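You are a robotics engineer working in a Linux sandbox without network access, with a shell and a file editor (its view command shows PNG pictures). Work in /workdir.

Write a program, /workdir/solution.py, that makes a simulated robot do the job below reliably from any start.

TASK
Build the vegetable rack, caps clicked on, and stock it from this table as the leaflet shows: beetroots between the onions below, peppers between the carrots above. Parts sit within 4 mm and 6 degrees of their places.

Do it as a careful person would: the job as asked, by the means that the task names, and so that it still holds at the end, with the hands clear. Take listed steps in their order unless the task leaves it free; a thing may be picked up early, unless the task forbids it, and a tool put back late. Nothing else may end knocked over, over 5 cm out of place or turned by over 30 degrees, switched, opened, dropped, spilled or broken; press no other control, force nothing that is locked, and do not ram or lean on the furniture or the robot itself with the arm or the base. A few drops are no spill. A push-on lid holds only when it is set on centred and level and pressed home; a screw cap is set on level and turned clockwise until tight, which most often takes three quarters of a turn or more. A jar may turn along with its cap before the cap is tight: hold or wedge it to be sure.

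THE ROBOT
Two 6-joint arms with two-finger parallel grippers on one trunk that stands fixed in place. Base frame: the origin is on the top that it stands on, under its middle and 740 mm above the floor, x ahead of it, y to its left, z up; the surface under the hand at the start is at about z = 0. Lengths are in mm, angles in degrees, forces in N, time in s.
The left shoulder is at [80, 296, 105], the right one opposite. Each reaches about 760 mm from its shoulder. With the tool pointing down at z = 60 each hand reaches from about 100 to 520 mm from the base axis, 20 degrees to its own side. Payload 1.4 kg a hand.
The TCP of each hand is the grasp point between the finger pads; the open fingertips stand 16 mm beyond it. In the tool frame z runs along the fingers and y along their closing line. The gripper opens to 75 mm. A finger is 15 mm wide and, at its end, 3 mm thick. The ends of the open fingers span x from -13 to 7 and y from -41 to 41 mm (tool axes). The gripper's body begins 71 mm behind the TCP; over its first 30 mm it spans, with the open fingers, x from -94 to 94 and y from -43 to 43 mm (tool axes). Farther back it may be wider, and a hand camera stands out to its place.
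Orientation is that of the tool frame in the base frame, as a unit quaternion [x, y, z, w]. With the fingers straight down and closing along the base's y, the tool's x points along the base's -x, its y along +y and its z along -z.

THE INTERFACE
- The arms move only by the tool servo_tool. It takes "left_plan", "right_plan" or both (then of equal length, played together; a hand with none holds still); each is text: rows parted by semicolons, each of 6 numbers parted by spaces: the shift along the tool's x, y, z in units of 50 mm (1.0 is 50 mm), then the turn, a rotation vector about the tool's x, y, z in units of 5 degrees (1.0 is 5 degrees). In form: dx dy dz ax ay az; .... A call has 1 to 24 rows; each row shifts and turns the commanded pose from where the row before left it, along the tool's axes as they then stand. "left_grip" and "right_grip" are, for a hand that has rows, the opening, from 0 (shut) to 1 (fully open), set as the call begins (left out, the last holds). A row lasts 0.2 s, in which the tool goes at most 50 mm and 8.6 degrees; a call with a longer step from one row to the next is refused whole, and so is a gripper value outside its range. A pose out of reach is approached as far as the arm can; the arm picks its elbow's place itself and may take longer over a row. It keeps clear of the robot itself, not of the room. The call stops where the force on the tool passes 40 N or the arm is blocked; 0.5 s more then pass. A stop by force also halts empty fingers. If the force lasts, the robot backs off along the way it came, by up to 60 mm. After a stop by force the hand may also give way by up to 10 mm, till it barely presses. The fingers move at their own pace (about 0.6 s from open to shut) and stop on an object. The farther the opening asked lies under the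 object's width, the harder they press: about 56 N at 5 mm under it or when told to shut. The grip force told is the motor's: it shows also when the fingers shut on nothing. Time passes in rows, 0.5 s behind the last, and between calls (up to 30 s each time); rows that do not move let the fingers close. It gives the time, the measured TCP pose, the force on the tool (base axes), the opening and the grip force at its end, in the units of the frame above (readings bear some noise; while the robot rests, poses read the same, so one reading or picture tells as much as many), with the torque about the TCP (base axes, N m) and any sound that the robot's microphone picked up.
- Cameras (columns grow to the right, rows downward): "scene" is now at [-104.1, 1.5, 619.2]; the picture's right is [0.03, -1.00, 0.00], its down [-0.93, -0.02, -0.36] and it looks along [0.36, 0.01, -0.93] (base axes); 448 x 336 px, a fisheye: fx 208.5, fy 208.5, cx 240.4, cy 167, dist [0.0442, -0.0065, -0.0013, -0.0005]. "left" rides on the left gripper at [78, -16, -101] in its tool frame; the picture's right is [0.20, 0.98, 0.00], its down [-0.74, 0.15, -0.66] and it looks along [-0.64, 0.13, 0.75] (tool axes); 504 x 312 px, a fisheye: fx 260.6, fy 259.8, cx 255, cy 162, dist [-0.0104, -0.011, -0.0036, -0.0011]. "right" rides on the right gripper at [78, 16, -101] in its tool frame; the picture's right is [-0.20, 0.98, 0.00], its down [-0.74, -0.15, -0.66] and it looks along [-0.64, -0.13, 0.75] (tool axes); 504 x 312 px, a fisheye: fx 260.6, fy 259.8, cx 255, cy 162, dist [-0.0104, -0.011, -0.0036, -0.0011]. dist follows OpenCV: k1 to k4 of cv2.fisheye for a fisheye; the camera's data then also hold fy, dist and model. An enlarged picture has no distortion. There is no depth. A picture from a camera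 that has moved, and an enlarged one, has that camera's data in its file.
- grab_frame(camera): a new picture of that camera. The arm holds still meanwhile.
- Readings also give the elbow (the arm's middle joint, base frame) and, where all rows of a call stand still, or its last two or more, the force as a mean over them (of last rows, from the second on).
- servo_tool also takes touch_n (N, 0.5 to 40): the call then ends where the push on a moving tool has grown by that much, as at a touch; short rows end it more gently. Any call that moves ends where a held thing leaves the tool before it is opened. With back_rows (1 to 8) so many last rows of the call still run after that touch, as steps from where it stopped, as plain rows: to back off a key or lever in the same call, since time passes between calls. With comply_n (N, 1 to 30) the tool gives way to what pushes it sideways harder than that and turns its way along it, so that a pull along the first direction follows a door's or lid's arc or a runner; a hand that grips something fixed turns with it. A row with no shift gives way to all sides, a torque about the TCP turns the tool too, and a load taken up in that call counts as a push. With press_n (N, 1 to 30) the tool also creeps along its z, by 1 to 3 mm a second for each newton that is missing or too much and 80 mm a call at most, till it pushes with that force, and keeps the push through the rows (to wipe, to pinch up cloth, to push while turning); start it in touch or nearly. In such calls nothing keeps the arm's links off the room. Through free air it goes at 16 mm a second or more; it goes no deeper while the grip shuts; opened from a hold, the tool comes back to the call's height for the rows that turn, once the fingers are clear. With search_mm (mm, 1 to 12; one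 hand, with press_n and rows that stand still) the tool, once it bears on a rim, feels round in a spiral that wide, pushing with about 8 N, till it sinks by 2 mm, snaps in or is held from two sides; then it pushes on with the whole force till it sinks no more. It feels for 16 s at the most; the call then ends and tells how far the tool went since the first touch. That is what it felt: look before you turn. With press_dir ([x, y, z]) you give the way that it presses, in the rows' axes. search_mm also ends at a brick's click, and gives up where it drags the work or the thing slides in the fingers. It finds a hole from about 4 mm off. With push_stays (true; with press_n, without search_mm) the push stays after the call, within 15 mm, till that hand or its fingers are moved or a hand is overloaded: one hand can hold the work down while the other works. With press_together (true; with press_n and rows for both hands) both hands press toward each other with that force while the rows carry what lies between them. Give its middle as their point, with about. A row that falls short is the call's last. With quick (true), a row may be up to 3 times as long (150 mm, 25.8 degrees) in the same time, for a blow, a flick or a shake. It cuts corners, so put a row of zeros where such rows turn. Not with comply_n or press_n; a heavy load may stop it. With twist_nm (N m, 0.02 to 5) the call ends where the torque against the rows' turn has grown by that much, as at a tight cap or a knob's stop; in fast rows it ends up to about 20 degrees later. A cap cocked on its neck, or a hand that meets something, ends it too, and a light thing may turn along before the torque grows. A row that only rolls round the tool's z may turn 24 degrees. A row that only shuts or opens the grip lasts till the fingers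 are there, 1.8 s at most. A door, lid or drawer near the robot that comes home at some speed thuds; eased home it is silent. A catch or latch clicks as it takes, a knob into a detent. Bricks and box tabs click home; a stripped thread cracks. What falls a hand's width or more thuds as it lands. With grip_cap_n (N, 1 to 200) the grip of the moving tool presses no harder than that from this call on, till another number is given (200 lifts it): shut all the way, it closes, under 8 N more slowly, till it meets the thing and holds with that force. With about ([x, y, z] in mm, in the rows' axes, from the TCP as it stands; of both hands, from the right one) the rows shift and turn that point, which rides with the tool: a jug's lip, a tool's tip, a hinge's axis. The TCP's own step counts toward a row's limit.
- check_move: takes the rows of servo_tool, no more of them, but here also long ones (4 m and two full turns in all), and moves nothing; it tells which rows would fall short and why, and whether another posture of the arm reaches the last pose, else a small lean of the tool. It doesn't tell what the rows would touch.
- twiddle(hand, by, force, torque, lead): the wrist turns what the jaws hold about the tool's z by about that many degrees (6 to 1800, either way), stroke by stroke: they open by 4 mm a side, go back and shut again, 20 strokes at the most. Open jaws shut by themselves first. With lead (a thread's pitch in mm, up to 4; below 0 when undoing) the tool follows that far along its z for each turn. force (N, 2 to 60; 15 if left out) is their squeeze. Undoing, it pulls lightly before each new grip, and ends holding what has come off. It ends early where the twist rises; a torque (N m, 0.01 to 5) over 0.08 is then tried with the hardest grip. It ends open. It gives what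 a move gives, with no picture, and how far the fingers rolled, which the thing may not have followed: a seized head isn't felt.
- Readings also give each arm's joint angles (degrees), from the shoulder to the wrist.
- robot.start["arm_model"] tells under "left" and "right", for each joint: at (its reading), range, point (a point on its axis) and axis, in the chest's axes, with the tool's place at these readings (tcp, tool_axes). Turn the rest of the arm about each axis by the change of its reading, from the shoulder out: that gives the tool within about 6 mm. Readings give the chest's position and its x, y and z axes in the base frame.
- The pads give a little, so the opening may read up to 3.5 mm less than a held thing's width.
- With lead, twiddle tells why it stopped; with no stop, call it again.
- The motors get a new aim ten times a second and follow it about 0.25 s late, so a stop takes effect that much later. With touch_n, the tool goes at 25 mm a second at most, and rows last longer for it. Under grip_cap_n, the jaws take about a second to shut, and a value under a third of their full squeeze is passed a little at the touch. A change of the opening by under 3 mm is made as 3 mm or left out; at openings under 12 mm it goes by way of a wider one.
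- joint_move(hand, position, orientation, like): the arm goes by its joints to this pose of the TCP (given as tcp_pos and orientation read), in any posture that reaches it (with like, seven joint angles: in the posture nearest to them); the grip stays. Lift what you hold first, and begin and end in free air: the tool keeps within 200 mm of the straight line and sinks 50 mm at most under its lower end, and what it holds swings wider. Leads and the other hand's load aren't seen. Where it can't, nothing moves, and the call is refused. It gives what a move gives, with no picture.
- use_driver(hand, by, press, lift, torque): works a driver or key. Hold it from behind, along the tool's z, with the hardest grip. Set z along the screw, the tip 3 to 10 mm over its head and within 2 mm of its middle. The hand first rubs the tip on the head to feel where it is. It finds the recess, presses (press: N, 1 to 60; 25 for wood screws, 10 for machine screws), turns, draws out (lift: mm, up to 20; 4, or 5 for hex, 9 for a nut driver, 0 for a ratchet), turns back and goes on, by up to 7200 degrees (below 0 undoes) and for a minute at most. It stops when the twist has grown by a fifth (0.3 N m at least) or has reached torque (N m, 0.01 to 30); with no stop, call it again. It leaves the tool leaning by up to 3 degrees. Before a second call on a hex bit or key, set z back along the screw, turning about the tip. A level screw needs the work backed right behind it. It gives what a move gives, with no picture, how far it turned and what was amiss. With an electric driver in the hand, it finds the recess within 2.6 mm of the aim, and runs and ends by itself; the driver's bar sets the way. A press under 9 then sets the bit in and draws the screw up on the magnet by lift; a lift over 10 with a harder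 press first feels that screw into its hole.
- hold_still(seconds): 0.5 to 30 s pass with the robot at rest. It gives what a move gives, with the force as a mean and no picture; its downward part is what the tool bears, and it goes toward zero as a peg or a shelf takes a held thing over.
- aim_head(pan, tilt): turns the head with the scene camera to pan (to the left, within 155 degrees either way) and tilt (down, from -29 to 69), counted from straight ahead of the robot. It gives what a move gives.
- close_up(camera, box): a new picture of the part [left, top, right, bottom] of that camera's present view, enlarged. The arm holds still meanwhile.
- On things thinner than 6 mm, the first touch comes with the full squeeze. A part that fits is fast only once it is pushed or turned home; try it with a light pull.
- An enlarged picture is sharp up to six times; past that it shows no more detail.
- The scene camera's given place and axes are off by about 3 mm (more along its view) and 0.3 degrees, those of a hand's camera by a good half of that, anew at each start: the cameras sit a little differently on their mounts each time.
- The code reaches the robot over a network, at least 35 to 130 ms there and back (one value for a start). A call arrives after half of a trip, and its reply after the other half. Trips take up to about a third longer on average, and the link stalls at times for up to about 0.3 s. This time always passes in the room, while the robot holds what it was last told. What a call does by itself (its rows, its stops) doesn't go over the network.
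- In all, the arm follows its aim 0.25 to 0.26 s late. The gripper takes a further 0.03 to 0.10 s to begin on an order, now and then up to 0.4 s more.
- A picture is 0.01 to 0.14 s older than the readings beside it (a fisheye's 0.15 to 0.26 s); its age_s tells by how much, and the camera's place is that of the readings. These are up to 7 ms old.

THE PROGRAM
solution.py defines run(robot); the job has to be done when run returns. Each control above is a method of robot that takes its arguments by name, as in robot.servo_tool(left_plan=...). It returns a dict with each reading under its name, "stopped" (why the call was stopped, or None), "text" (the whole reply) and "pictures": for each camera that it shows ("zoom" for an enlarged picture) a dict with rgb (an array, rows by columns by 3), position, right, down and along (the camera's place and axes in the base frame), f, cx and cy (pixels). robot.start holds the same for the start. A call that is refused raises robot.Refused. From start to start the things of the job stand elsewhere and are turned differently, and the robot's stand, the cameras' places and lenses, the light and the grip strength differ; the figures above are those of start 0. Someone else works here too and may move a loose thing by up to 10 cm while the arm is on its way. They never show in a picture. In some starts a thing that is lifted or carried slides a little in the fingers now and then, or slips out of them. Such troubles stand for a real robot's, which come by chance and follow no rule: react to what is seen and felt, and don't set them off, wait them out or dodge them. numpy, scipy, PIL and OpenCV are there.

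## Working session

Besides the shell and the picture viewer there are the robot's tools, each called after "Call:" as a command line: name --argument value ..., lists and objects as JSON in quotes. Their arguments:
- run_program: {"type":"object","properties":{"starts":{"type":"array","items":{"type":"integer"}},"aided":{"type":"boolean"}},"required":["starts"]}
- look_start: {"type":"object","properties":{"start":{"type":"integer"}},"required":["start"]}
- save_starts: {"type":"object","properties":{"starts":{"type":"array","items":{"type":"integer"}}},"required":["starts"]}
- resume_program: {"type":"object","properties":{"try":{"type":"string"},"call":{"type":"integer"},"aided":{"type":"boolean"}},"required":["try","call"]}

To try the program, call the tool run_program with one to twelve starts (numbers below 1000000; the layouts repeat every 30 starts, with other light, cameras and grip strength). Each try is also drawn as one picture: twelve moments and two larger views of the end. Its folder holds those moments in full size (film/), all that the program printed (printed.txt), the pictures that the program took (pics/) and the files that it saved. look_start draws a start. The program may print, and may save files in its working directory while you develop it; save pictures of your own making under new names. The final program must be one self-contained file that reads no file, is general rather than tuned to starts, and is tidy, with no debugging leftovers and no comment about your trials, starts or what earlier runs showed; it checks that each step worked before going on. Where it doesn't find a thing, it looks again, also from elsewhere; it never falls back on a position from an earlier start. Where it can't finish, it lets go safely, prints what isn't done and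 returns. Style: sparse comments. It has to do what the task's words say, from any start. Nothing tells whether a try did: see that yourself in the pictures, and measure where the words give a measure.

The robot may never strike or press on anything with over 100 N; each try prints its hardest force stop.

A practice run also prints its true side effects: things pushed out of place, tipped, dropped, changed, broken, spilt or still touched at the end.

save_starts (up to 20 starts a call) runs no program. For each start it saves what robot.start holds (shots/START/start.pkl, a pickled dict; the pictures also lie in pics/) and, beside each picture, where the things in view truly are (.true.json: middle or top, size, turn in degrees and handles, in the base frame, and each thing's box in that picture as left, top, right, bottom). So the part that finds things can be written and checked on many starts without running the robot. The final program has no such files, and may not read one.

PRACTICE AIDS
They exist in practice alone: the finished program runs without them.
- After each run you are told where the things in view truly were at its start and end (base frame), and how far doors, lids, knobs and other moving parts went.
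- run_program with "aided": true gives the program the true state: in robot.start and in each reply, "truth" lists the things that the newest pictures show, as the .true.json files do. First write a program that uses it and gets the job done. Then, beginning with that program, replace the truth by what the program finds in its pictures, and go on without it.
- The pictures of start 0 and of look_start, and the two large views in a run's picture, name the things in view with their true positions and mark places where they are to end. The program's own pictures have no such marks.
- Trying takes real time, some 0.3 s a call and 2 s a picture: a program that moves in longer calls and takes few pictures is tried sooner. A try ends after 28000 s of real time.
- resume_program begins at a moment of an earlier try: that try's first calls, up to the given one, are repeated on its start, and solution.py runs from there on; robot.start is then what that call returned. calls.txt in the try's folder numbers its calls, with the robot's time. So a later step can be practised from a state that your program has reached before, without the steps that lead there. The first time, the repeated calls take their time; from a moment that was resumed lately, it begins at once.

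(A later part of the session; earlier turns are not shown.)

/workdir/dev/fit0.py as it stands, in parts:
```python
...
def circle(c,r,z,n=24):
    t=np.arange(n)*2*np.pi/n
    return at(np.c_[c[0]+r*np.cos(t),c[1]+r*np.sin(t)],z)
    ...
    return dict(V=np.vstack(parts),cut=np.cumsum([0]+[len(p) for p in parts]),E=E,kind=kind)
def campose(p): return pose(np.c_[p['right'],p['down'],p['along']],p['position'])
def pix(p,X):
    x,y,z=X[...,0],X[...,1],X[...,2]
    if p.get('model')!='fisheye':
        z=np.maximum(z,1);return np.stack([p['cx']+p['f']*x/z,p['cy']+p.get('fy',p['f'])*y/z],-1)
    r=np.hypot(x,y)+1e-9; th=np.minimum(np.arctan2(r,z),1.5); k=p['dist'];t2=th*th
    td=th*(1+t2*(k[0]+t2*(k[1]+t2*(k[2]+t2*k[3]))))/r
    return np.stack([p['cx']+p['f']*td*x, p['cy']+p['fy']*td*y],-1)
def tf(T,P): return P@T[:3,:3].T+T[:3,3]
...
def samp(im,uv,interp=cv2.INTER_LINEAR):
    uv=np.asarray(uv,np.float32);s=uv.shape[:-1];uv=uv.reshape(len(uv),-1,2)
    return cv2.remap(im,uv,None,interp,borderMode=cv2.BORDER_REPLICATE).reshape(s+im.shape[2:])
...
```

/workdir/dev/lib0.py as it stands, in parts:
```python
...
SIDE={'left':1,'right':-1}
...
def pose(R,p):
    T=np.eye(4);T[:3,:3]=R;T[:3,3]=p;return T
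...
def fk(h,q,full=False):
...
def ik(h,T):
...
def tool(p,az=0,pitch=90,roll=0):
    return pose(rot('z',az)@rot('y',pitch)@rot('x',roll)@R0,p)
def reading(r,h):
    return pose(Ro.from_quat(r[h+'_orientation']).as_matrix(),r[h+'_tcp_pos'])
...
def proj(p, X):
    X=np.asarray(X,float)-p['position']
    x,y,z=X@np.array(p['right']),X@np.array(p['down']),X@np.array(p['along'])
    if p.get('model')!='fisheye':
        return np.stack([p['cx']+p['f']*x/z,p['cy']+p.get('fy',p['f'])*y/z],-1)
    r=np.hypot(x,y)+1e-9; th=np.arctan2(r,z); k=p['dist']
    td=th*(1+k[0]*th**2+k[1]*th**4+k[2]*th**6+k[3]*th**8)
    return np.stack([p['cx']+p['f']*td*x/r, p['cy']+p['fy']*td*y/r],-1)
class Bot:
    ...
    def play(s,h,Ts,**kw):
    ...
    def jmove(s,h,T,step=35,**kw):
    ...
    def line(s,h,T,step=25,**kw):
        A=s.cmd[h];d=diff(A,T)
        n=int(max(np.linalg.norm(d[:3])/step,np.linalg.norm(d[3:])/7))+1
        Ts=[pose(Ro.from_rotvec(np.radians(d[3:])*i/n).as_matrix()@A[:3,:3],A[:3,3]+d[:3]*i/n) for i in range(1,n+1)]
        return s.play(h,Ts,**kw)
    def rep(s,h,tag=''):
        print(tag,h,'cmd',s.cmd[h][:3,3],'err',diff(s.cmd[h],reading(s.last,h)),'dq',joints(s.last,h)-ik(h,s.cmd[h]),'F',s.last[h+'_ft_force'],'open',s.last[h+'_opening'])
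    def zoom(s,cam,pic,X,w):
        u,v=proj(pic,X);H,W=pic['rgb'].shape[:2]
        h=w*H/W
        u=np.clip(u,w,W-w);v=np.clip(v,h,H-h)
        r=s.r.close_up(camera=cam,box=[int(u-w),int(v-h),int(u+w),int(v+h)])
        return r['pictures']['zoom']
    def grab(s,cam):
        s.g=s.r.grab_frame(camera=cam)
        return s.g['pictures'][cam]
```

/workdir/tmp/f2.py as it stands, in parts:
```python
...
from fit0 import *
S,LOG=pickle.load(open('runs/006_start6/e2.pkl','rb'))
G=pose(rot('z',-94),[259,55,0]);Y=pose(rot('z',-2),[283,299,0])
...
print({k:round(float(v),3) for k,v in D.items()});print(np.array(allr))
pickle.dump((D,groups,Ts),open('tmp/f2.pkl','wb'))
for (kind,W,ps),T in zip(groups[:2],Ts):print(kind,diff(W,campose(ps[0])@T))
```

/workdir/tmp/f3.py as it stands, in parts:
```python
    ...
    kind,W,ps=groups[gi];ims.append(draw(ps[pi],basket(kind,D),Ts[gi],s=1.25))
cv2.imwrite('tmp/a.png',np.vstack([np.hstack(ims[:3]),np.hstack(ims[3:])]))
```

```bash
cd /workdir; cat > tmp/carve.py <<'E'
import sys;sys.path.insert(0,'dev')
from fit0 import *
S,LOG=pickle.load(open('runs/006_start6/e2.pkl','rb'))
D,groups,Ts=pickle.load(open('tmp/f2.pkl','rb'))
Gs=campose(S[1])@Ts[0]
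xs=np.arange(-130,121,2.);ys=np.arange(-90,91,2.);zs=np.arange(-260,31,2.)
P=np.stack(np.meshgrid(xs,ys,zs,indexing='ij'),-1).reshape(-1,3).astype(np.float32)
out=np.zeros(len(P),int);seen=np.zeros(len(P),int)
for L,T in zip([L for L in LOG if L['cmd'][0,3]<300],Ts[2:]):
    h=L['h'];Rd=reading(L['last'],h);C=np.linalg.inv(Rd)@campose(L['pic'])
    true=Gs@np.linalg.inv(T)@np.linalg.inv(C)
    p=L['s'];c=p['rgb'].astype(int);m=((c.max(2)-c.min(2)<16)&(c.max(2)<125)).astype(np.uint8)
    m=cv2.morphologyEx(m,cv2.MORPH_CLOSE,np.ones((3,3)));m=cv2.dilate(m,np.ones((2,2)))
    uv=np.round(pix(p,tf(np.linalg.inv(campose(p))@true,P*([1,1,1] if h=='right' else [1,1,1])))).astype(int)
    ok=(uv>=0).all(1)&(uv<448).all(1)
    o=np.zeros(len(P),bool);o[ok]=m[uv[ok,1],uv[ok,0]]==0
    if h=='left':o&=~((P[:,0]>-20)&(P[:,2]<-85))
    out+=o;seen+=ok
V=((out<=1)&(seen>6)).reshape(len(xs),len(ys),len(zs))
np.save('tmp/hull.npy',V)
def show(A,u,v):
    im=cv2.resize(np.clip(A*6+(A>0)*70,0,255).astype(np.uint8).T,None,fx=5,fy=5,interpolation=cv2.INTER_NEAREST);im=cv2.cvtColor(im,cv2.COLOR_GRAY2BGR)
    for k,x in enumerate(u):
        if x%20==0:cv2.line(im,(k*5+2,0),(k*5+2,2000),(0,90,0));cv2.putText(im,'%d'%x,(k*5,12),0,.35,(0,255,255))
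    for k,x in enumerate(v):
        if x%20==0:cv2.line(im,(0,k*5+2),(2000,k*5+2),(0,90,0));cv2.putText(im,'%d'%x,(0,k*5),0,.35,(0,255,255))
    return im
cv2.imwrite('tmp/a.png',np.hstack([show(V.sum(1),xs,zs),show(V.sum(0),ys,zs)]))
E
python3 tmp/carve.py
```

```text
(no output)
```

View /workdir/tmp/a.png

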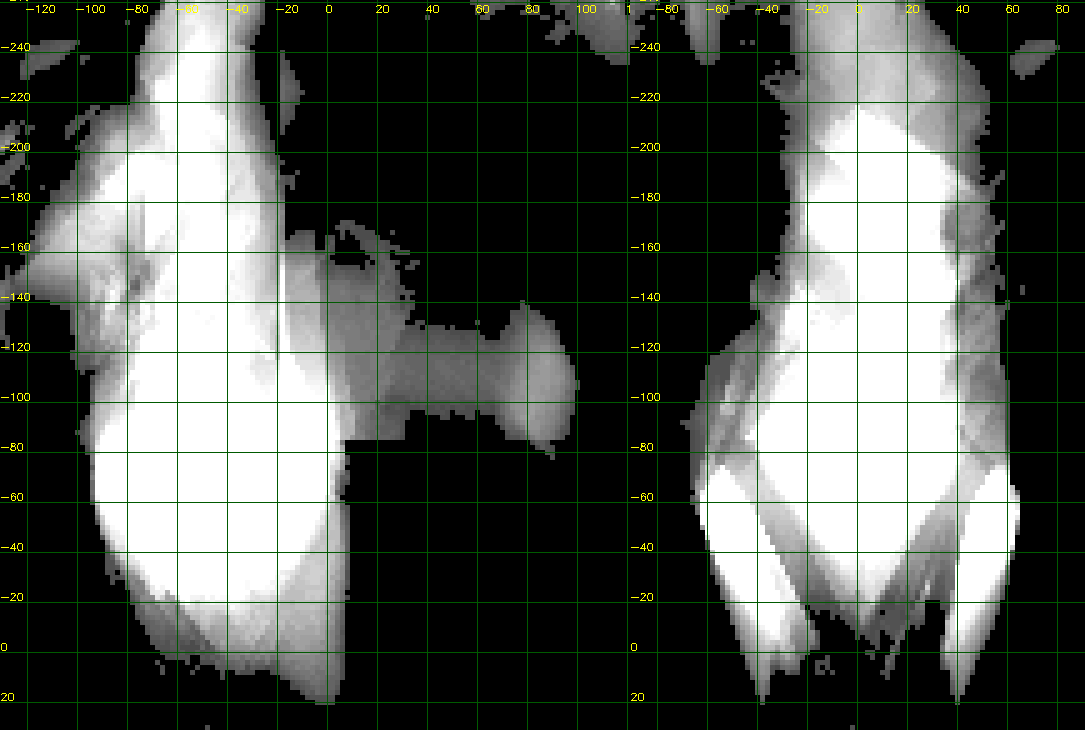

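```bash
cd /workdir
cat > dev/e3.py <<'E'
def run(robot):
    b=Bot(robot)
    for h in SIDE:
        b.line(h,tool(b.cmd[h][:3,3]+[0,0,140],0,50))
        b.jmove(h,fk(h,[-10,-30,70,60,90,0]))
    robot.aim_head(pan=0,tilt=45)
    p=b.grab('scene');OUT=[]
    h='right'
    for az,pitch,roll,g in ((90,0,-50,1),(90,0,40,1),(90,0,40,0.2),(90,0,-50,0.2)):
        T=tool([200,60,400],az,pitch,roll);print(ik(h,T))
        b.jmove(h,T,right_grip=g);b.play(h,[T]*3)
        OUT.append((b.zoom('scene',p,(T@[-20,0,-80,1])[:3],100),reading(b.last,h),b.last['right_opening'],b.grab(h)))
    b.jmove(h,tool([380,-130,160],0,70),right_grip=1)
    p=b.grab(h)
    for X in ((565,-95,165),(545,-240,60),(565,-165,165),(545,-165,60)):
        OUT.append(b.zoom(h,p,X,50))
    b.jmove(h,tool([380,-60,200],0,60,0))
    p=b.grab(h)
    for X in ((565,-95,165),(565,-165,165)):
        OUT.append(b.zoom(h,p,X,60))
    pickle.dump(OUT,open('e3.pkl','wb'))
E
cat dev/lib0.py dev/e3.py > solution.py; python3 - <<'E'
import json
for s in range(30):
    T=json.load(open(f'/workdir/shots/{s}/pics/000_scene.true.json'))['things']
    print(s,sorted({(t['name'][:7],tuple(t['foot_top_z']),tuple(t['size'])) for t in T if t['name'] in('green basket','rack post','post cap')}),end=' ') if s in(1,2,17) else None
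print()
import pickle,numpy as np,sys
sys.path.insert(0,'/workdir/dev')
from fit0 import *
print({tuple(t['foot_top_z']) for s in range(30) for t in json.load(open(f'/workdir/shots/{s}/pics/000_scene.true.json'))['things'] if 'basket' in t['name']})
for s in (0,1,2,3,4):
    d=pickle.load(open(f'/workdir/shots/{s}/start.pkl','rb'))
    for h in SIDE:
        p=d['pictures'][h];C=np.linalg.inv(reading(d,h))@campose(p);print(s,h,C[:3,3],Ro.from_matrix(C[:3,:3]).as_rotvec(degrees=True),p['f'],p['fy'],p['cx'],p['cy'],p['rgb'].shape)
    p=d['pictures']['scene'];print(p['f'],p['cx'],p['cy'],p['dist'],p['rgb'].shape)
E
```

```text
1 [('green b', (0.0, 62.0), (276.0, 161.0, 62.0)), ('post ca', (0.0, 18.0), (23.0, 23.0, 18.0)), ('rack po', (6.0, 196.0), (15.0, 15.0, 190.0))] 2 [('green b', (0.0, 62.0), (276.0, 161.0, 62.0)), ('rack po', (6.0, 196.0), (15.0, 15.0, 190.0))] 17 [('green b', (0.0, 62.0), (276.0, 161.0, 62.0)), ('rack po', (6.0, 196.0), (15.0, 15.0, 190.0))] 
{(0.0, 62.0)}
0 left [  78.08  -16.16 -100.27] [-34.43 -27.98  74.61] 260.6 259.8 255.0 162.0 (312, 504, 3)
0 right [  77.83   15.31 -100.79] [-29.47 -36.24  96.82] 260.6 259.8 255.0 162.0 (312, 504, 3)
208.5 240.4 167.0 [ 0.04 -0.01 -0.   -0.  ] (336, 448, 3)
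1 left [  77.21  -15.96 -100.84] [-34.26 -27.88  74.71] 260.6 259.8 255.0 162.0 (312, 504, 3)
1 right [  78.04   16.61 -100.91] [-29.49 -36.26  96.77] 260.6 259.8 255.0 162.0 (312, 504, 3)
208.5 240.4 167.0 [ 0.04 -0.01 -0.   -0.  ] (336, 448, 3)
2 left [  78.15  -16.25 -100.38] [-34.4  -27.92  74.65] 260.6 259.8 255.0 162.0 (312, 504, 3)
2 right [  78.19   15.6  -100.61] [-29.57 -36.23  96.74] 260.6 259.8 255.0 162.0 (312, 504, 3)
208.5 240.4 167.0 [ 0.04 -0.01 -0.   -0.  ] (336, 448, 3)
3 left [  78.16  -16.25 -100.71] [-34.27 -28.07  74.66] 260.6 259.8 255.0 162.0 (312, 504, 3)
3 right [  77.81   15.71 -100.94] [-29.42 -36.25  96.75] 260.6 259.8 255.0 162.0 (312, 504, 3)
208.5 240.4 167.0 [ 0.04 -0.01 -0.   -0.  ] (336, 448, 3)
4 left [  77.82  -16.11 -100.59] [-34.28 -28.09  74.7 ] 260.6 259.8 255.0 162.0 (312, 504, 3)
4 right [  78.02   15.97 -100.93] [-29.47 -36.47  96.76] 260.6 259.8 255.0 162.0 (312, 504, 3)
208.5 240.4 167.0 [ 0.04 -0.01 -0.   -0.  ] (336, 448, 3)
```

Call:
run_program --starts '[6]'

```text
start 6: the program ran to its end; ended at 33 s after 32 calls; force stops 0; side effects: none; picture: runs/007_start6/film.png
truly, at the start (base frame, mm): green basket middle [259.0, 55.0, 31.0], turned -94.0 degrees; yellow basket middle [283.0, 299.0, 31.0], turned -2.0 degrees; rack post middle [268.0, 447.0, 101.0], turned -87.0 degrees; rack post middle [328.0, 450.0, 101.0], turned -87.0 degrees; rack post middle [388.0, 453.0, 101.0], turned -87.0 degrees; rack post middle [448.0, 456.0, 101.0], turned -87.0 degrees; red onion middle [219.0, -194.0, 29.0], turned -84.0 degrees; red onion middle [330.0, -256.0, 29.0], turned 76.0 degrees; red onion middle [333.0, -341.0, 29.0], turned 116.0 degrees; red onion middle [419.0, -254.0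, 29.0], turned -164.0 degrees; beetroot middle [227.0, -272.0, 27.0], turned -45.0 degrees; beetroot middle [419.0, -169.0, 27.0], turned 155.0 degrees; green pepper middle [234.0, -358.0, 42.0], turned -5.0 degrees; green pepper middle [319.0, -180.0, 42.0], turned 35.0 degrees; carrot middle [398.0, 51.0, 14.0], turned -93.0 degrees; carrot middle [479.0, 52.0, 14.0], turned 85.0 degrees
truly, at the end (base frame, mm): green basket middle [259.0, 55.0, 31.0], turned -94.0 degrees; yellow basket middle [283.0, 299.0, 31.0], turned -2.0 degrees; rack post middle [268.0, 447.0, 101.0], turned -87.0 degrees; rack post middle [328.0, 450.0, 101.0], turned -87.0 degrees; rack post middle [388.0, 453.0, 101.0], turned -87.0 degrees; rack post middle [448.0, 456.0, 101.0], turned -87.0 degrees; red onion middle [219.0, -194.0, 29.0], turned -84.0 degrees; red onion middle [330.0, -256.0, 29.0], turned 76.0 degrees; red onion middle [333.0, -341.0, 29.0], turned 116.0 degrees; red onion middle [419.0, -254.0, 29.0], turned -164.0 degrees; beetroot middle [227.0, -272.0, 27.0], turned -45.0 degrees; beetroot middle [419.0, -169.0, 27.0], turned 155.0 degrees; green pepper middle [234.0, -358.0, 42.0], turned -5.0 degrees; green pepper middle [319.0, -180.0, 42.0], turned 35.0 degrees; carrot middle [398.0, 51.0, 14.0], turned -93.0 degrees; carrot middle [479.0, 52.0, 14.0], turned 85.0 degrees
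[ 61.24 -24.86 109.23   5.63  61.24 -50.  ]
[ 49.02 -17.14 103.26   3.88  49.02  40.  ]
[ 49.02 -17.14 103.26   3.88  49.02  40.  ]
[ 61.24 -24.86 109.23   5.63  61.24 -50.  ]
```

```bash
cd /workdir; cat > tmp/g.py <<'E'
import sys;sys.path.insert(0,'dev')
from fit0 import *
from PIL import Image
O=pickle.load(open('runs/007_start6/e3.pkl','rb'))
ims=[]
for k,(p,Rd,op,hp) in enumerate(O[:4]):
    T=pose(np.eye(3),[2,0,-1.3])@fk('right',ik('right',Rd)+[-2.3,-.9,1.7,1.2,-2,2.9])
    s=2.2;us=np.arange(-130,120,1/s);vs=np.arange(-200,35,1/s);U,V=np.meshgrid(us,vs)
    view=T[:3,:3].T@(T[:3,3]-p['position']);side=abs(view[1])>abs(view[0]);print(op,view)
    P=np.stack([U,0*U+(-np.sign(view[1])*op/2),V],-1) if side else np.stack([0*U-20,U,V],-1)
    im=samp(p['rgb'][:,:,::-1].copy(),proj(p,tf(T,P)),cv2.INTER_CUBIC);im=(255*(im/255.)**.7).astype(np.uint8)
    for u in range(-120,120,20):
        cv2.putText(im,str(u),(int((u+130)*s)-8,10),0,.3,(0,0,255))
        for v in range(-200,35,20):cv2.circle(im,(int((u+130)*s),int((v+200)*s)),1,(0,255,255) if u==0 or v==0 else (255,0,255),-1)
    for v in range(-180,35,20):cv2.putText(im,str(v),(0,int((v+200)*s)),0,.3,(0,0,255))
    ims.append(im)
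cv2.imwrite('tmp/a.png',np.vstack([np.hstack(ims[:2]),np.hstack(ims[2:])]))
cv2.imwrite('tmp/b.png',np.vstack([np.hstack([p['rgb'][::-1,::-1,::-1] for p in O[4+3*i:7+3*i]]) for i in range(2)]))
E
python3 tmp/g.py
```

```text
75.0 [383.85 -14.54  62.82]
75.0 [ -10.51 -384.19   62.11]
15.3 [  -9.99 -384.18   59.64]
15.3 [387.67 -13.8   59.78]
```

View /workdir/tmp/a.png

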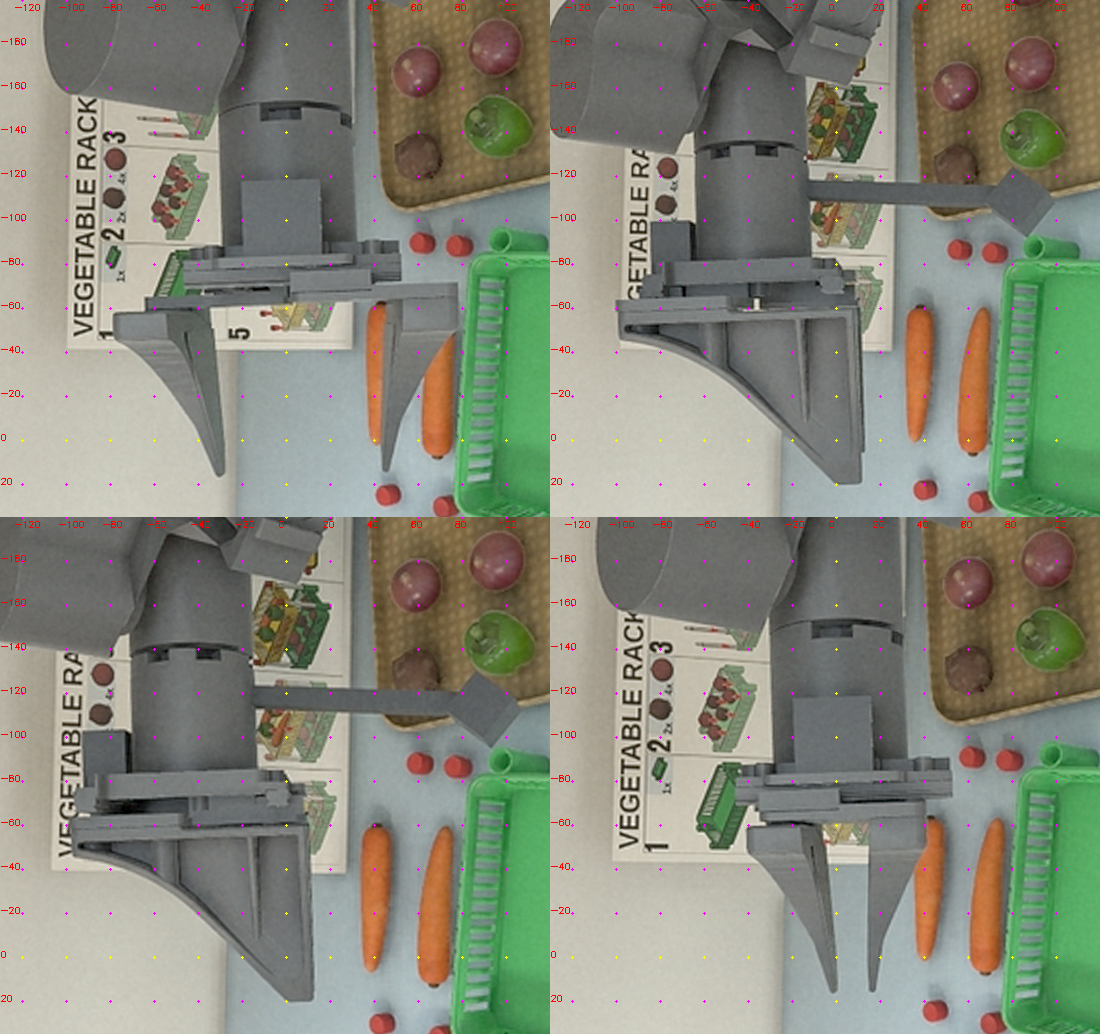

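View /workdir/tmp/b.png

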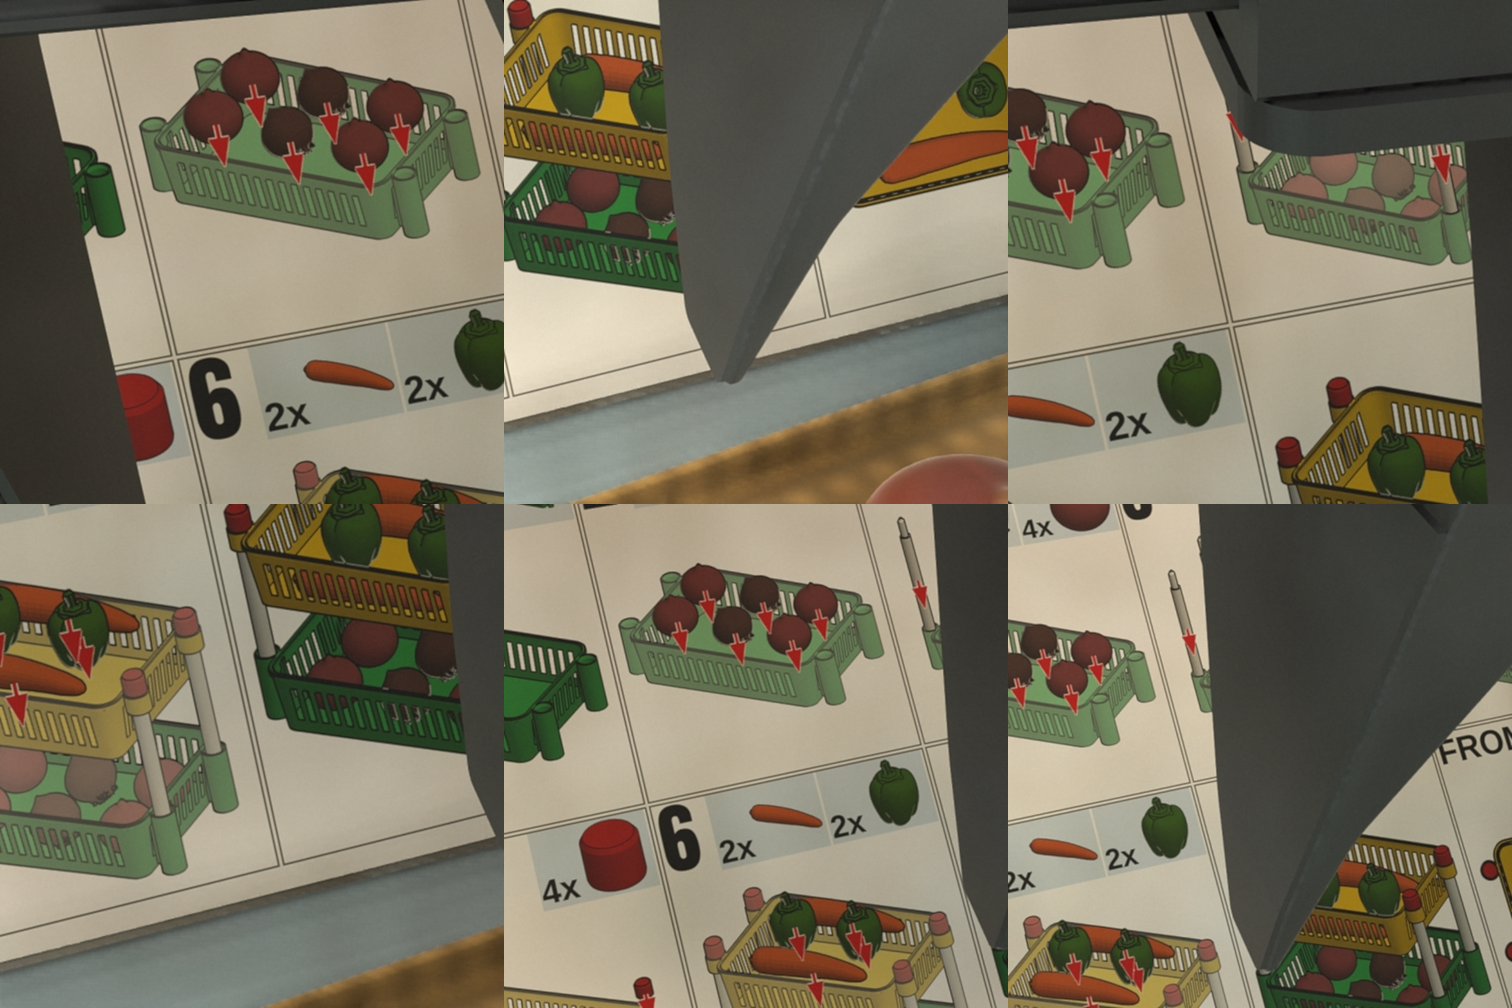

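```bash
cd /workdir
cat > dev/e4.py <<'E'
def run(robot):
    b=Bot(robot);OUT=[]
    for h in SIDE:
        b.line(h,tool(b.cmd[h][:3,3]+[0,0,140],0,50))
        b.jmove(h,fk(h,[-10,-30,70,60,90,0]))
    h='right'
    T=tool([230,10,150],50,80);b.jmove(h,T);q0=ik(h,T)
    for k,a in enumerate(list(np.arange(0,2.1,.25))+list(np.arange(1.75,-2.1,-.25))+list(np.arange(-1.75,1.1,.25))):
        b.play(h,[fk(h,q0+a)]);d=ik(h,reading(b.last,h))-q0
        print('%.2f'%a,d-a,b.last[h+'_ft_force'],b.last['clock'])
        if k%4==0:OUT.append((b.grab(h),reading(b.last,h),a))
    for i in range(3):
        b.last=robot.hold_still(seconds=2);print('hold',ik(h,reading(b.last,h))-q0-1)
    for sg in (1,-1):
      for dec in (.8,):
        b.play(h,[fk(h,q0+sg*1.3*(-dec)**(i//2)) for i in range(22)]+[T]*2);print('dither',ik(h,reading(b.last,h))-q0);b.rep(h)
        OUT.append((b.grab(h),reading(b.last,h),0))
    for dp in ([0,0,30],[0,0,2],[0,0,0],[20,0,0]):
        T=tool(np.array([230,10,150])+dp,50,80)
        b.last=robot.joint_move(hand=h,position=list(T[:3,3]),orientation=list(Ro.from_matrix(T[:3,:3]).as_quat()));b.cmd[h]=T;b.rep(h,'jm');print(b.last['clock'])
        b.play(h,[T]);b.rep(h,'still')
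    print(b.last['text'][:900])
    T=tool([140,-120,100],60,90);b.jmove(h,T,right_grip=0);b.rep(h)
    for tn in (3,8):
        b.line(h,tool([140,-120,-10],60,90),step=8,touch_n=tn);b.rep(h,'touch');print(b.last['clock'])
        b.cmd[h]=reading(b.last,h);b.play(h,[b.cmd[h]]);b.rep(h,'still')
        b.line(h,T);b.rep(h,'up')
    b.line(h,tool([140,-120,28],60,90));b.rep(h)
    b.play(h,[b.cmd[h]]*15,press_n=10);b.rep(h,'press');print(b.last['text'][:900])
    b.cmd[h]=reading(b.last,h);b.play(h,[b.cmd[h]]);b.rep(h,'still')
    b.line(h,T);b.rep(h,'up')
    pickle.dump(OUT,open('e4.pkl','wb'))
E
cat dev/lib0.py dev/e4.py > solution.py
```

```text
(no output)
```

Call:
run_program --starts '[6]'

```text
start 6: the program ran to its end; ended at 86 s after 78 calls; force stops 0; side effects: none; picture: runs/008_start6/film.png
truly, at the start (base frame, mm): green basket middle [259.0, 55.0, 31.0], turned -94.0 degrees; yellow basket middle [283.0, 299.0, 31.0], turned -2.0 degrees; rack post middle [268.0, 447.0, 101.0], turned -87.0 degrees; rack post middle [328.0, 450.0, 101.0], turned -87.0 degrees; rack post middle [388.0, 453.0, 101.0], turned -87.0 degrees; rack post middle [448.0, 456.0, 101.0], turned -87.0 degrees; red onion middle [219.0, -194.0, 29.0], turned -84.0 degrees; red onion middle [330.0, -256.0, 29.0], turned 76.0 degrees; red onion middle [333.0, -341.0, 29.0], turned 116.0 degrees; red onion middle [419.0, -254.0, 29.0], turned -164.0 degrees; beetroot middle [227.0, -272.0, 27.0], turned -45.0 degrees; beetroot middle [419.0, -169.0, 27.0], turned 155.0 degrees; green pepper middle [234.0, -358.0, 42.0], turned -5.0 degrees; green pepper middle [319.0, -180.0, 42.0], turned 35.0 degrees; carrot middle [398.0, 51.0, 14.0], turned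 -93.0 degrees; carrot middle [479.0, 52.0, 14.0], turned 85.0 degrees
truly, at the end (base frame, mm): green basket middle [260.0, 55.0, 31.0], turned -94.0 degrees; yellow basket middle [283.0, 299.0, 31.0], turned -2.0 degrees; rack post middle [268.0, 447.0, 101.0], turned -87.0 degrees; rack post middle [328.0, 450.0, 101.0], turned -87.0 degrees; rack post middle [388.0, 453.0, 101.0], turned -87.0 degrees; rack post middle [448.0, 456.0, 101.0], turned -87.0 degrees; red onion middle [219.0, -194.0, 29.0], turned -84.0 degrees; red onion middle [330.0, -256.0, 29.0], turned 76.0 degrees; red onion middle [333.0, -341.0, 29.0], turned 116.0 degrees; red onion middle [419.0, -254.0, 29.0], turned -164.0 degrees; beetroot middle [227.0, -272.0, 27.0], turned -45.0 degrees; beetroot middle [419.0, -169.0, 27.0], turned 155.0 degrees; green pepper middle [234.0, -358.0, 42.0], turned -5.0 degrees; green pepper middle [319.0, -180.0, 42.0], turned 35.0 degrees; carrot middle [398.0, 51.0, 14.0], turned -93.0 degrees; carrot middle [479.0, 52.0, 14.0], turned 85.0 degrees
uch right cmd [ 140. -120.  -10.] err [ 0.   -1.6  70.9  -0.45 -0.13 -0.41] dq [  0.06  -7.16 -10.8   18.17   0.4    0.36] F [-0.3, 0.4, -0.1] open 0.0
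70.9
still right cmd [ 140.  -121.6   60.9] err [-0.1  -0.1   0.1   0.06 -0.1   0.16] dq [ 0.09 -0.14  0.05  0.03 -0.01 -0.12] F [0.7, -0.8, -1.5] open 0.0
up right cmd [ 140. -120.  100.] err [ 1.1   0.4  -0.7  -0.45 -0.13 -0.25] dq [-0.04  0.53 -0.23  0.    0.2   0.06] F [0.2, -0.6, -2.3] open 0.0
STOP stopped in row 12 (right hand): the force on the tool changed by as much as was asked; the commanded pose now lies on the row's line, as far along as the tool got
touch right cmd [ 140. -120.  -10.] err [ 0.4   0.2  30.2   0.17 -0.3  -0.1 ] dq [ 0.06 -3.86 -4.1   7.67  0.2   0.16] F [-0.4, 0.0, 1.0] open 0.0
77.1
still right cmd [ 140.4 -119.8   20.2] err [0.  0.1 0.  0.  0.  0. ] dq [ 0.01  0.02 -0.07  0.03  0.    0.01] F [-0.1, -1.0, 0.5] open 0.0
up right cmd [ 140. -120.  100.] err [ 0.9  -0.4  -4.6  -0.21  0.14  0.26] dq [-0.24  0.43  0.77 -0.9   0.   -0.44] F [-0.8, -0.2, -2.8] open 0.0
 right cmd [ 140. -120.   28.] err [ 1.1   2.8   4.    0.74 -0.37  0.26] dq [ 0.16 -0.6  -0.54  0.24  0.   -0.14] F [-0.6, 1.4, 2.4] open 0.0
press right cmd [ 140. -120.   28.] err [ 1.3   3.1  -8.7   1.05 -0.45  0.26] dq [ 0.06  0.5   1.56 -3.16  0.   -0.14] F [-1.7, -1.0, 12.7] open 0.0
clock: 84.0
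left_tcp_pos: [287.6, 342.3, 472.2]
left_orientation: [-0.07, 0.765, 0.053, 0.638]
left_ft_force: [0.5, 0.2, 1.0]
left_mean force: [0.22, 0.23, 1.6]
left_moment: [-0.02, 0.01, 0.0]
left_opening: 75.0
left_grasp_force: 0.0
left_joint angles: [-11.9, -29.9, 0.0, 70.6, 59.7, 88.2, 0.1]
left_elbow: [-49.0, 276.9, 334.2]
right_tcp_pos: [141.3, -116.9, 19.3]
right_orientation: [-0.502, 0.865, 0.006, 0.008]
right_ft_force: [-1.7, -1.0, 12.7]
right_mean force: [-0.67, -0.24, 9.78]
right_moment: [0.67, -0.65, -0.05]
right_opening: 0.0
right_grasp_force: 44.9
right_joint angles: [65.0, -1.8, 0.0, 131.1, 49.6, 90.0, 4.8]
right_elbow: [65.0, -289.0, 369.1]
right joints allow a turn about the tool's z of: [120.0, -130.0]
chest position: [-0.1, -0.1, 104.9]
chest axes: [[1.0, 0.0, 0.0001], [0.0, 1.0, 0.0], [-0.0001, 0.0, 1.0]]
head pan, tilt: [0.8, 60.7]
still right cmd [ 141.3 -116.9   19.3] err [0. 0. 0. 0. 0. 0.] dq [ 0.01  0.02  0.05 -0.03  0.04  0.07] F [-1.9, -0.2, 12.9] open 0.0
up right cmd [ 140. -120.  100.] err [  0.    -2.6  -16.3   -1.27   0.59   0.16] dq [-0.24  1.33  2.87 -2.8   0.   -0.44] F [-1.9, -2.8, -3.1] open 0.0
```

```bash
cd /workdir; head -n -12 runs/008_start6/printed.txt | grep -v '^left_\|^chest\|^head' | cut -c1-220 | head -90
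```

```text
0.00 [ 0.02 -0.3  -1.19  0.06 -0.45 -0.41] [0.1, 0.5, 1.6] 13.0
0.25 [-0.13 -0.24 -0.79  0.06 -0.56 -0.51] [0.3, -3.6, -0.6] 13.9
0.50 [-0.16 -0.39 -0.5  -0.03 -0.46 -0.25] [3.6, 3.4, 3.7] 14.6
0.75 [-0.33 -0.52 -0.54 -0.29 -0.65 -0.52] [0.8, 0.4, 0.8] 15.4
1.00 [-0.34 -0.41 -0.57 -0.33 -0.56 -0.28] [0.5, -0.8, 2.2] 16.2
1.25 [-0.31 -0.38 -0.63 -0.34 -0.6  -0.51] [-0.4, -2.0, 0.1] 17.0
1.50 [-0.38 -0.49 -0.47 -0.32 -0.71 -0.42] [1.3, 2.6, 2.9] 17.8
1.75 [-0.26 -0.57 -0.21 -0.41 -0.41 -0.67] [2.3, 1.5, 1.4] 18.6
2.00 [-0.33 -0.32 -0.26 -0.07 -0.46 -0.56] [-0.2, -3.3, -0.9] 19.3
1.75 [-0.19 -0.19  0.06  0.07 -0.24 -0.27] [0.3, -1.0, 0.2] 20.1
1.50 [-0.01  0.13  0.25  0.15 -0.02 -0.09] [-2.0, -3.1, -1.3] 20.9
1.25 [0.18 0.28 0.54 0.13 0.19 0.19] [-1.3, -1.5, -0.8] 21.7
1.00 [0.32 0.56 0.65 0.33 0.41 0.43] [-3.1, -3.7, -3.9] 22.4
0.75 [0.18 0.77 0.47 0.48 0.48 0.55] [-1.6, -0.8, -2.5] 23.3
0.50 [0.06 0.95 0.67 0.24 0.27 0.33] [-0.2, 2.1, -1.3] 24.1
0.25 [0.09 0.82 0.83 0.25 0.31 0.46] [-0.4, -0.1, -2.3] 24.8
0.00 [0.32 0.78 0.88 0.08 0.49 0.47] [-0.3, 0.9, -1.5] 25.6
-0.25 [0.2  0.93 0.89 0.23 0.28 0.27] [-0.4, 1.0, -1.9] 26.5
-0.50 [0.2  0.96 0.59 0.18 0.42 0.48] [-0.5, 0.1, -2.7] 27.2
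-0.75 [0.25 0.9  0.65 0.22 0.43 0.49] [-0.2, 0.1, -1.6] 28.0
-1.00 [ 0.19  0.31  0.6  -0.26  0.36  0.24] [1.6, 4.6, 1.4] 28.8
-1.25 [ 0.08  0.63  0.83 -0.    0.26  0.57] [-0.9, -0.3, -1.6] 29.6
-1.50 [ 0.26  0.47  1.12 -0.06  0.51  0.44] [1.6, 4.1, 0.9] 30.4
-1.75 [0.13 0.89 0.34 0.37 0.29 0.31] [-1.6, 0.2, -2.2] 31.1
-2.00 [0.24 0.69 0.75 0.08 0.5  0.27] [0.6, 1.5, -0.2] 31.9
-1.75 [ 0.01  0.47  0.43 -0.1   0.09  0.06] [-0.7, -0.3, -1.7] 32.8
-1.50 [-0.01  0.22  0.17 -0.19 -0.09 -0.12] [2.1, 3.1, 1.8] 33.5
-1.25 [-0.16 -0.06  0.12 -0.53 -0.23 -0.39] [0.8, 0.7, 1.6] 34.3
-1.00 [-0.1  -0.21 -0.22 -0.33 -0.14 -0.21] [-1.2, -1.6, -1.5] 35.0
-0.75 [-0.28 -0.46 -0.33 -0.4  -0.3  -0.25] [0.4, 1.4, 1.8] 35.9
-0.50 [-0.22 -0.64 -0.11 -0.54 -0.4  -0.51] [0.6, 0.5, 0.1] 36.7
-0.25 [-0.23 -0.47 -0.1  -0.29 -0.29 -0.29] [-0.6, -2.9, -0.7] 37.4
0.00 [-0.24 -0.64 -0.28 -0.42 -0.55 -0.5 ] [0.2, 0.2, 2.1] 38.2
0.25 [-0.2  -0.45 -0.39 -0.22 -0.48 -0.33] [-0.5, 1.0, 1.2] 39.0
0.50 [-0.28 -0.35 -0.4  -0.12 -0.38 -0.37] [2.4, 1.0, 2.2] 39.8
0.75 [-0.39 -0.56 -0.21 -0.35 -0.52 -0.33] [-0.8, -4.5, -0.5] 40.6
1.00 [-0.31 -0.72 -0.2  -0.56 -0.6  -0.51] [-0.3, -0.1, 1.1] 41.3
hold [-0.33 -0.66 -0.25 -0.47 -0.67 -0.53]
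hold [-0.32 -0.68 -0.21 -0.5  -0.67 -0.52]
hold [-0.24 -0.74 -0.08 -0.58 -0.5  -0.45]
dither [ 0.06 -0.01  0.38 -0.16  0.11  0.06]
 right cmd [230.  10. 150.] err [-0.4  -0.6  -1.6  -0.24  0.02 -0.02] dq [-0.02 -0.02  0.42 -0.18  0.03  0.04] F [-1.4, -2.6, -1.4] open 75.0
dither [ 0.06  0.36 -0.16  0.21 -0.03 -0.02]
 right cmd [230.  10. 150.] err [-0.4   0.2  -1.4  -0.34  0.22  0.09] dq [ 0.08  0.28 -0.08  0.12  0.03  0.04] F [-0.4, -0.4, -1.1] open 75.0
jm right cmd [230.  10. 180.] err [-1.   -1.1   1.7   0.32 -0.12  0.16] dq [ 0.08 -0.54  0.37 -0.1  -0.07 -0.06] F [-1.6, -4.1, -3.1] open 75.0
60.9
still right cmd [230.  10. 180.] err [-0.7  -1.1   1.6   0.32 -0.12  0.16] dq [-0.02 -0.54  0.37 -0.1  -0.07 -0.06] F [-3.2, -4.2, -3.4] open 75.0
jm right cmd [230.  10. 152.] err [-0.2   0.5  -1.6  -0.7   0.43  0.09] dq [ 0.08  0.9  -0.91  0.73  0.03  0.04] F [2.7, 4.7, 3.6] open 75.0
62.5
still right cmd [230.  10. 152.] err [-0.2   0.5  -1.7  -0.7   0.43  0.09] dq [ 0.08  0.9  -0.91  0.83  0.03  0.04] F [1.6, 3.7, 1.6] open 75.0
jm right cmd [230.  10. 150.] err [-0.3   0.7  -1.4  -0.85  0.49  0.08] dq [ 0.08  0.98 -0.98  0.92  0.03  0.04] F [2.5, 3.9, 2.0] open 75.0
64.0
still right cmd [230.  10. 150.] err [-0.3   0.7  -1.5  -0.85  0.49  0.08] dq [ 0.08  0.98 -0.98  0.92  0.03  0.04] F [1.4, 3.7, 2.9] open 75.0
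jm right cmd [250.  10. 150.] err [-1.9  -1.    2.6   0.07 -0.35 -0.13] dq [ 0.23 -0.6   0.21  0.09  0.39  0.35] F [-4.2, -5.7, -3.8] open 75.0
65.6
still right cmd [250.  10. 150.] err [-1.8  -1.    2.6  -0.03 -0.38 -0.29] dq [ 0.23 -0.6   0.21  0.09  0.39  0.45] F [-3.3, -4.4, -2.4] open 75.0
clock: 66.4
right_tcp_pos: [248.2, 9.0, 152.6]
right_orientation: [-0.419, 0.904, 0.035, 0.082]
right_ft_force: [-3.3, -4.4, -2.4]
right_mean force: [-3.14, -4.21, -2.64]
right_moment: [0.02, -0.05, -0.03]
right_opening: 75.0
right_grasp_force: 0.0
right_joint angles: [58.4, 20.9, 0.0, 72.5, 76.4, 91.8, 8.5]
right_elbow: [120.2, -203.1, 352.1]
right joints allow a turn about the tool's z of: [110.0, -130.0]
 right cmd [ 140. -120.  100.] err [ 0.7  -0.6   1.3  -0.51 -0.03 -0.51] dq [-0.14  0.33 -0.53  0.6   0.3   0.46] F [1.4, 2.4, 1.4] open 0.0
STOP stopped in row 6 (right hand): the force on the tool changed by as much as was asked; the commanded pose now lies on the row's line, as far along as the tool got
touch right cmd [ 140. -120.  -10.] err [ 0.   -1.6  70.9  -0.45 -0.13 -0.41] dq [  0.06  -7.16 -10.8   18.17   0.4    0.36] F [-0.3, 0.4, -0.1] open 0.0
70.9
still right cmd [ 140.  -121.6   60.9] err [-0.1  -0.1   0.1   0.06 -0.1   0.16] dq [ 0.09 -0.14  0.05  0.03 -0.01 -0.12] F [0.7, -0.8, -1.5] open 0.0
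up right cmd [ 140. -120.  100.] err [ 1.1   0.4  -0.7  -0.45 -0.13 -0.25] dq [-0.04  0.53 -0.23  0.    0.2   0.06] F [0.2, -0.6, -2.3] open 0.0
STOP stopped in row 12 (right hand): the force on the tool changed by as much as was asked; the commanded pose now lies on the row's line, as far along as the tool got
touch right cmd [ 140. -120.  -10.] err [ 0.4   0.2  30.2   0.17 -0.3  -0.1 ] dq [ 0.06 -3.86 -4.1   7.67  0.2   0.16] F [-0.4, 0.0, 1.0] open 0.0
77.1
still right cmd [ 140.4 -119.8   20.2] err [0.  0.1 0.  0.  0.  0. ] dq [ 0.01  0.02 -0.07  0.03  0.    0.01] F [-0.1, -1.0, 0.5] open 0.0
up right cmd [ 140. -120.  100.] err [ 0.9  -0.4  -4.6  -0.21  0.14  0.26] dq [-0.24  0.43  0.77 -0.9   0.   -0.44] F [-0.8, -0.2, -2.8] open 0.0
 right cmd [ 140. -120.   28.] err [ 1.1   2.8   4.    0.74 -0.37  0.26] dq [ 0.16 -0.6  -0.54  0.24  0.   -0.14] F [-0.6, 1.4, 2.4] open 0.0
press right cmd [ 140. -120.   28.] err [ 1.3   3.1  -8.7   1.05 -0.45  0.26] dq [ 0.06  0.5   1.56 -3.16  0.   -0.14] F [-1.7, -1.0, 12.7] open 0.0
clock: 84.0
right_tcp_pos: [141.3, -116.9, 19.3]
right_orientation: [-0.502, 0.865, 0.006, 0.008]
right_ft_force: [-1.7, -1.0, 12.7]
```

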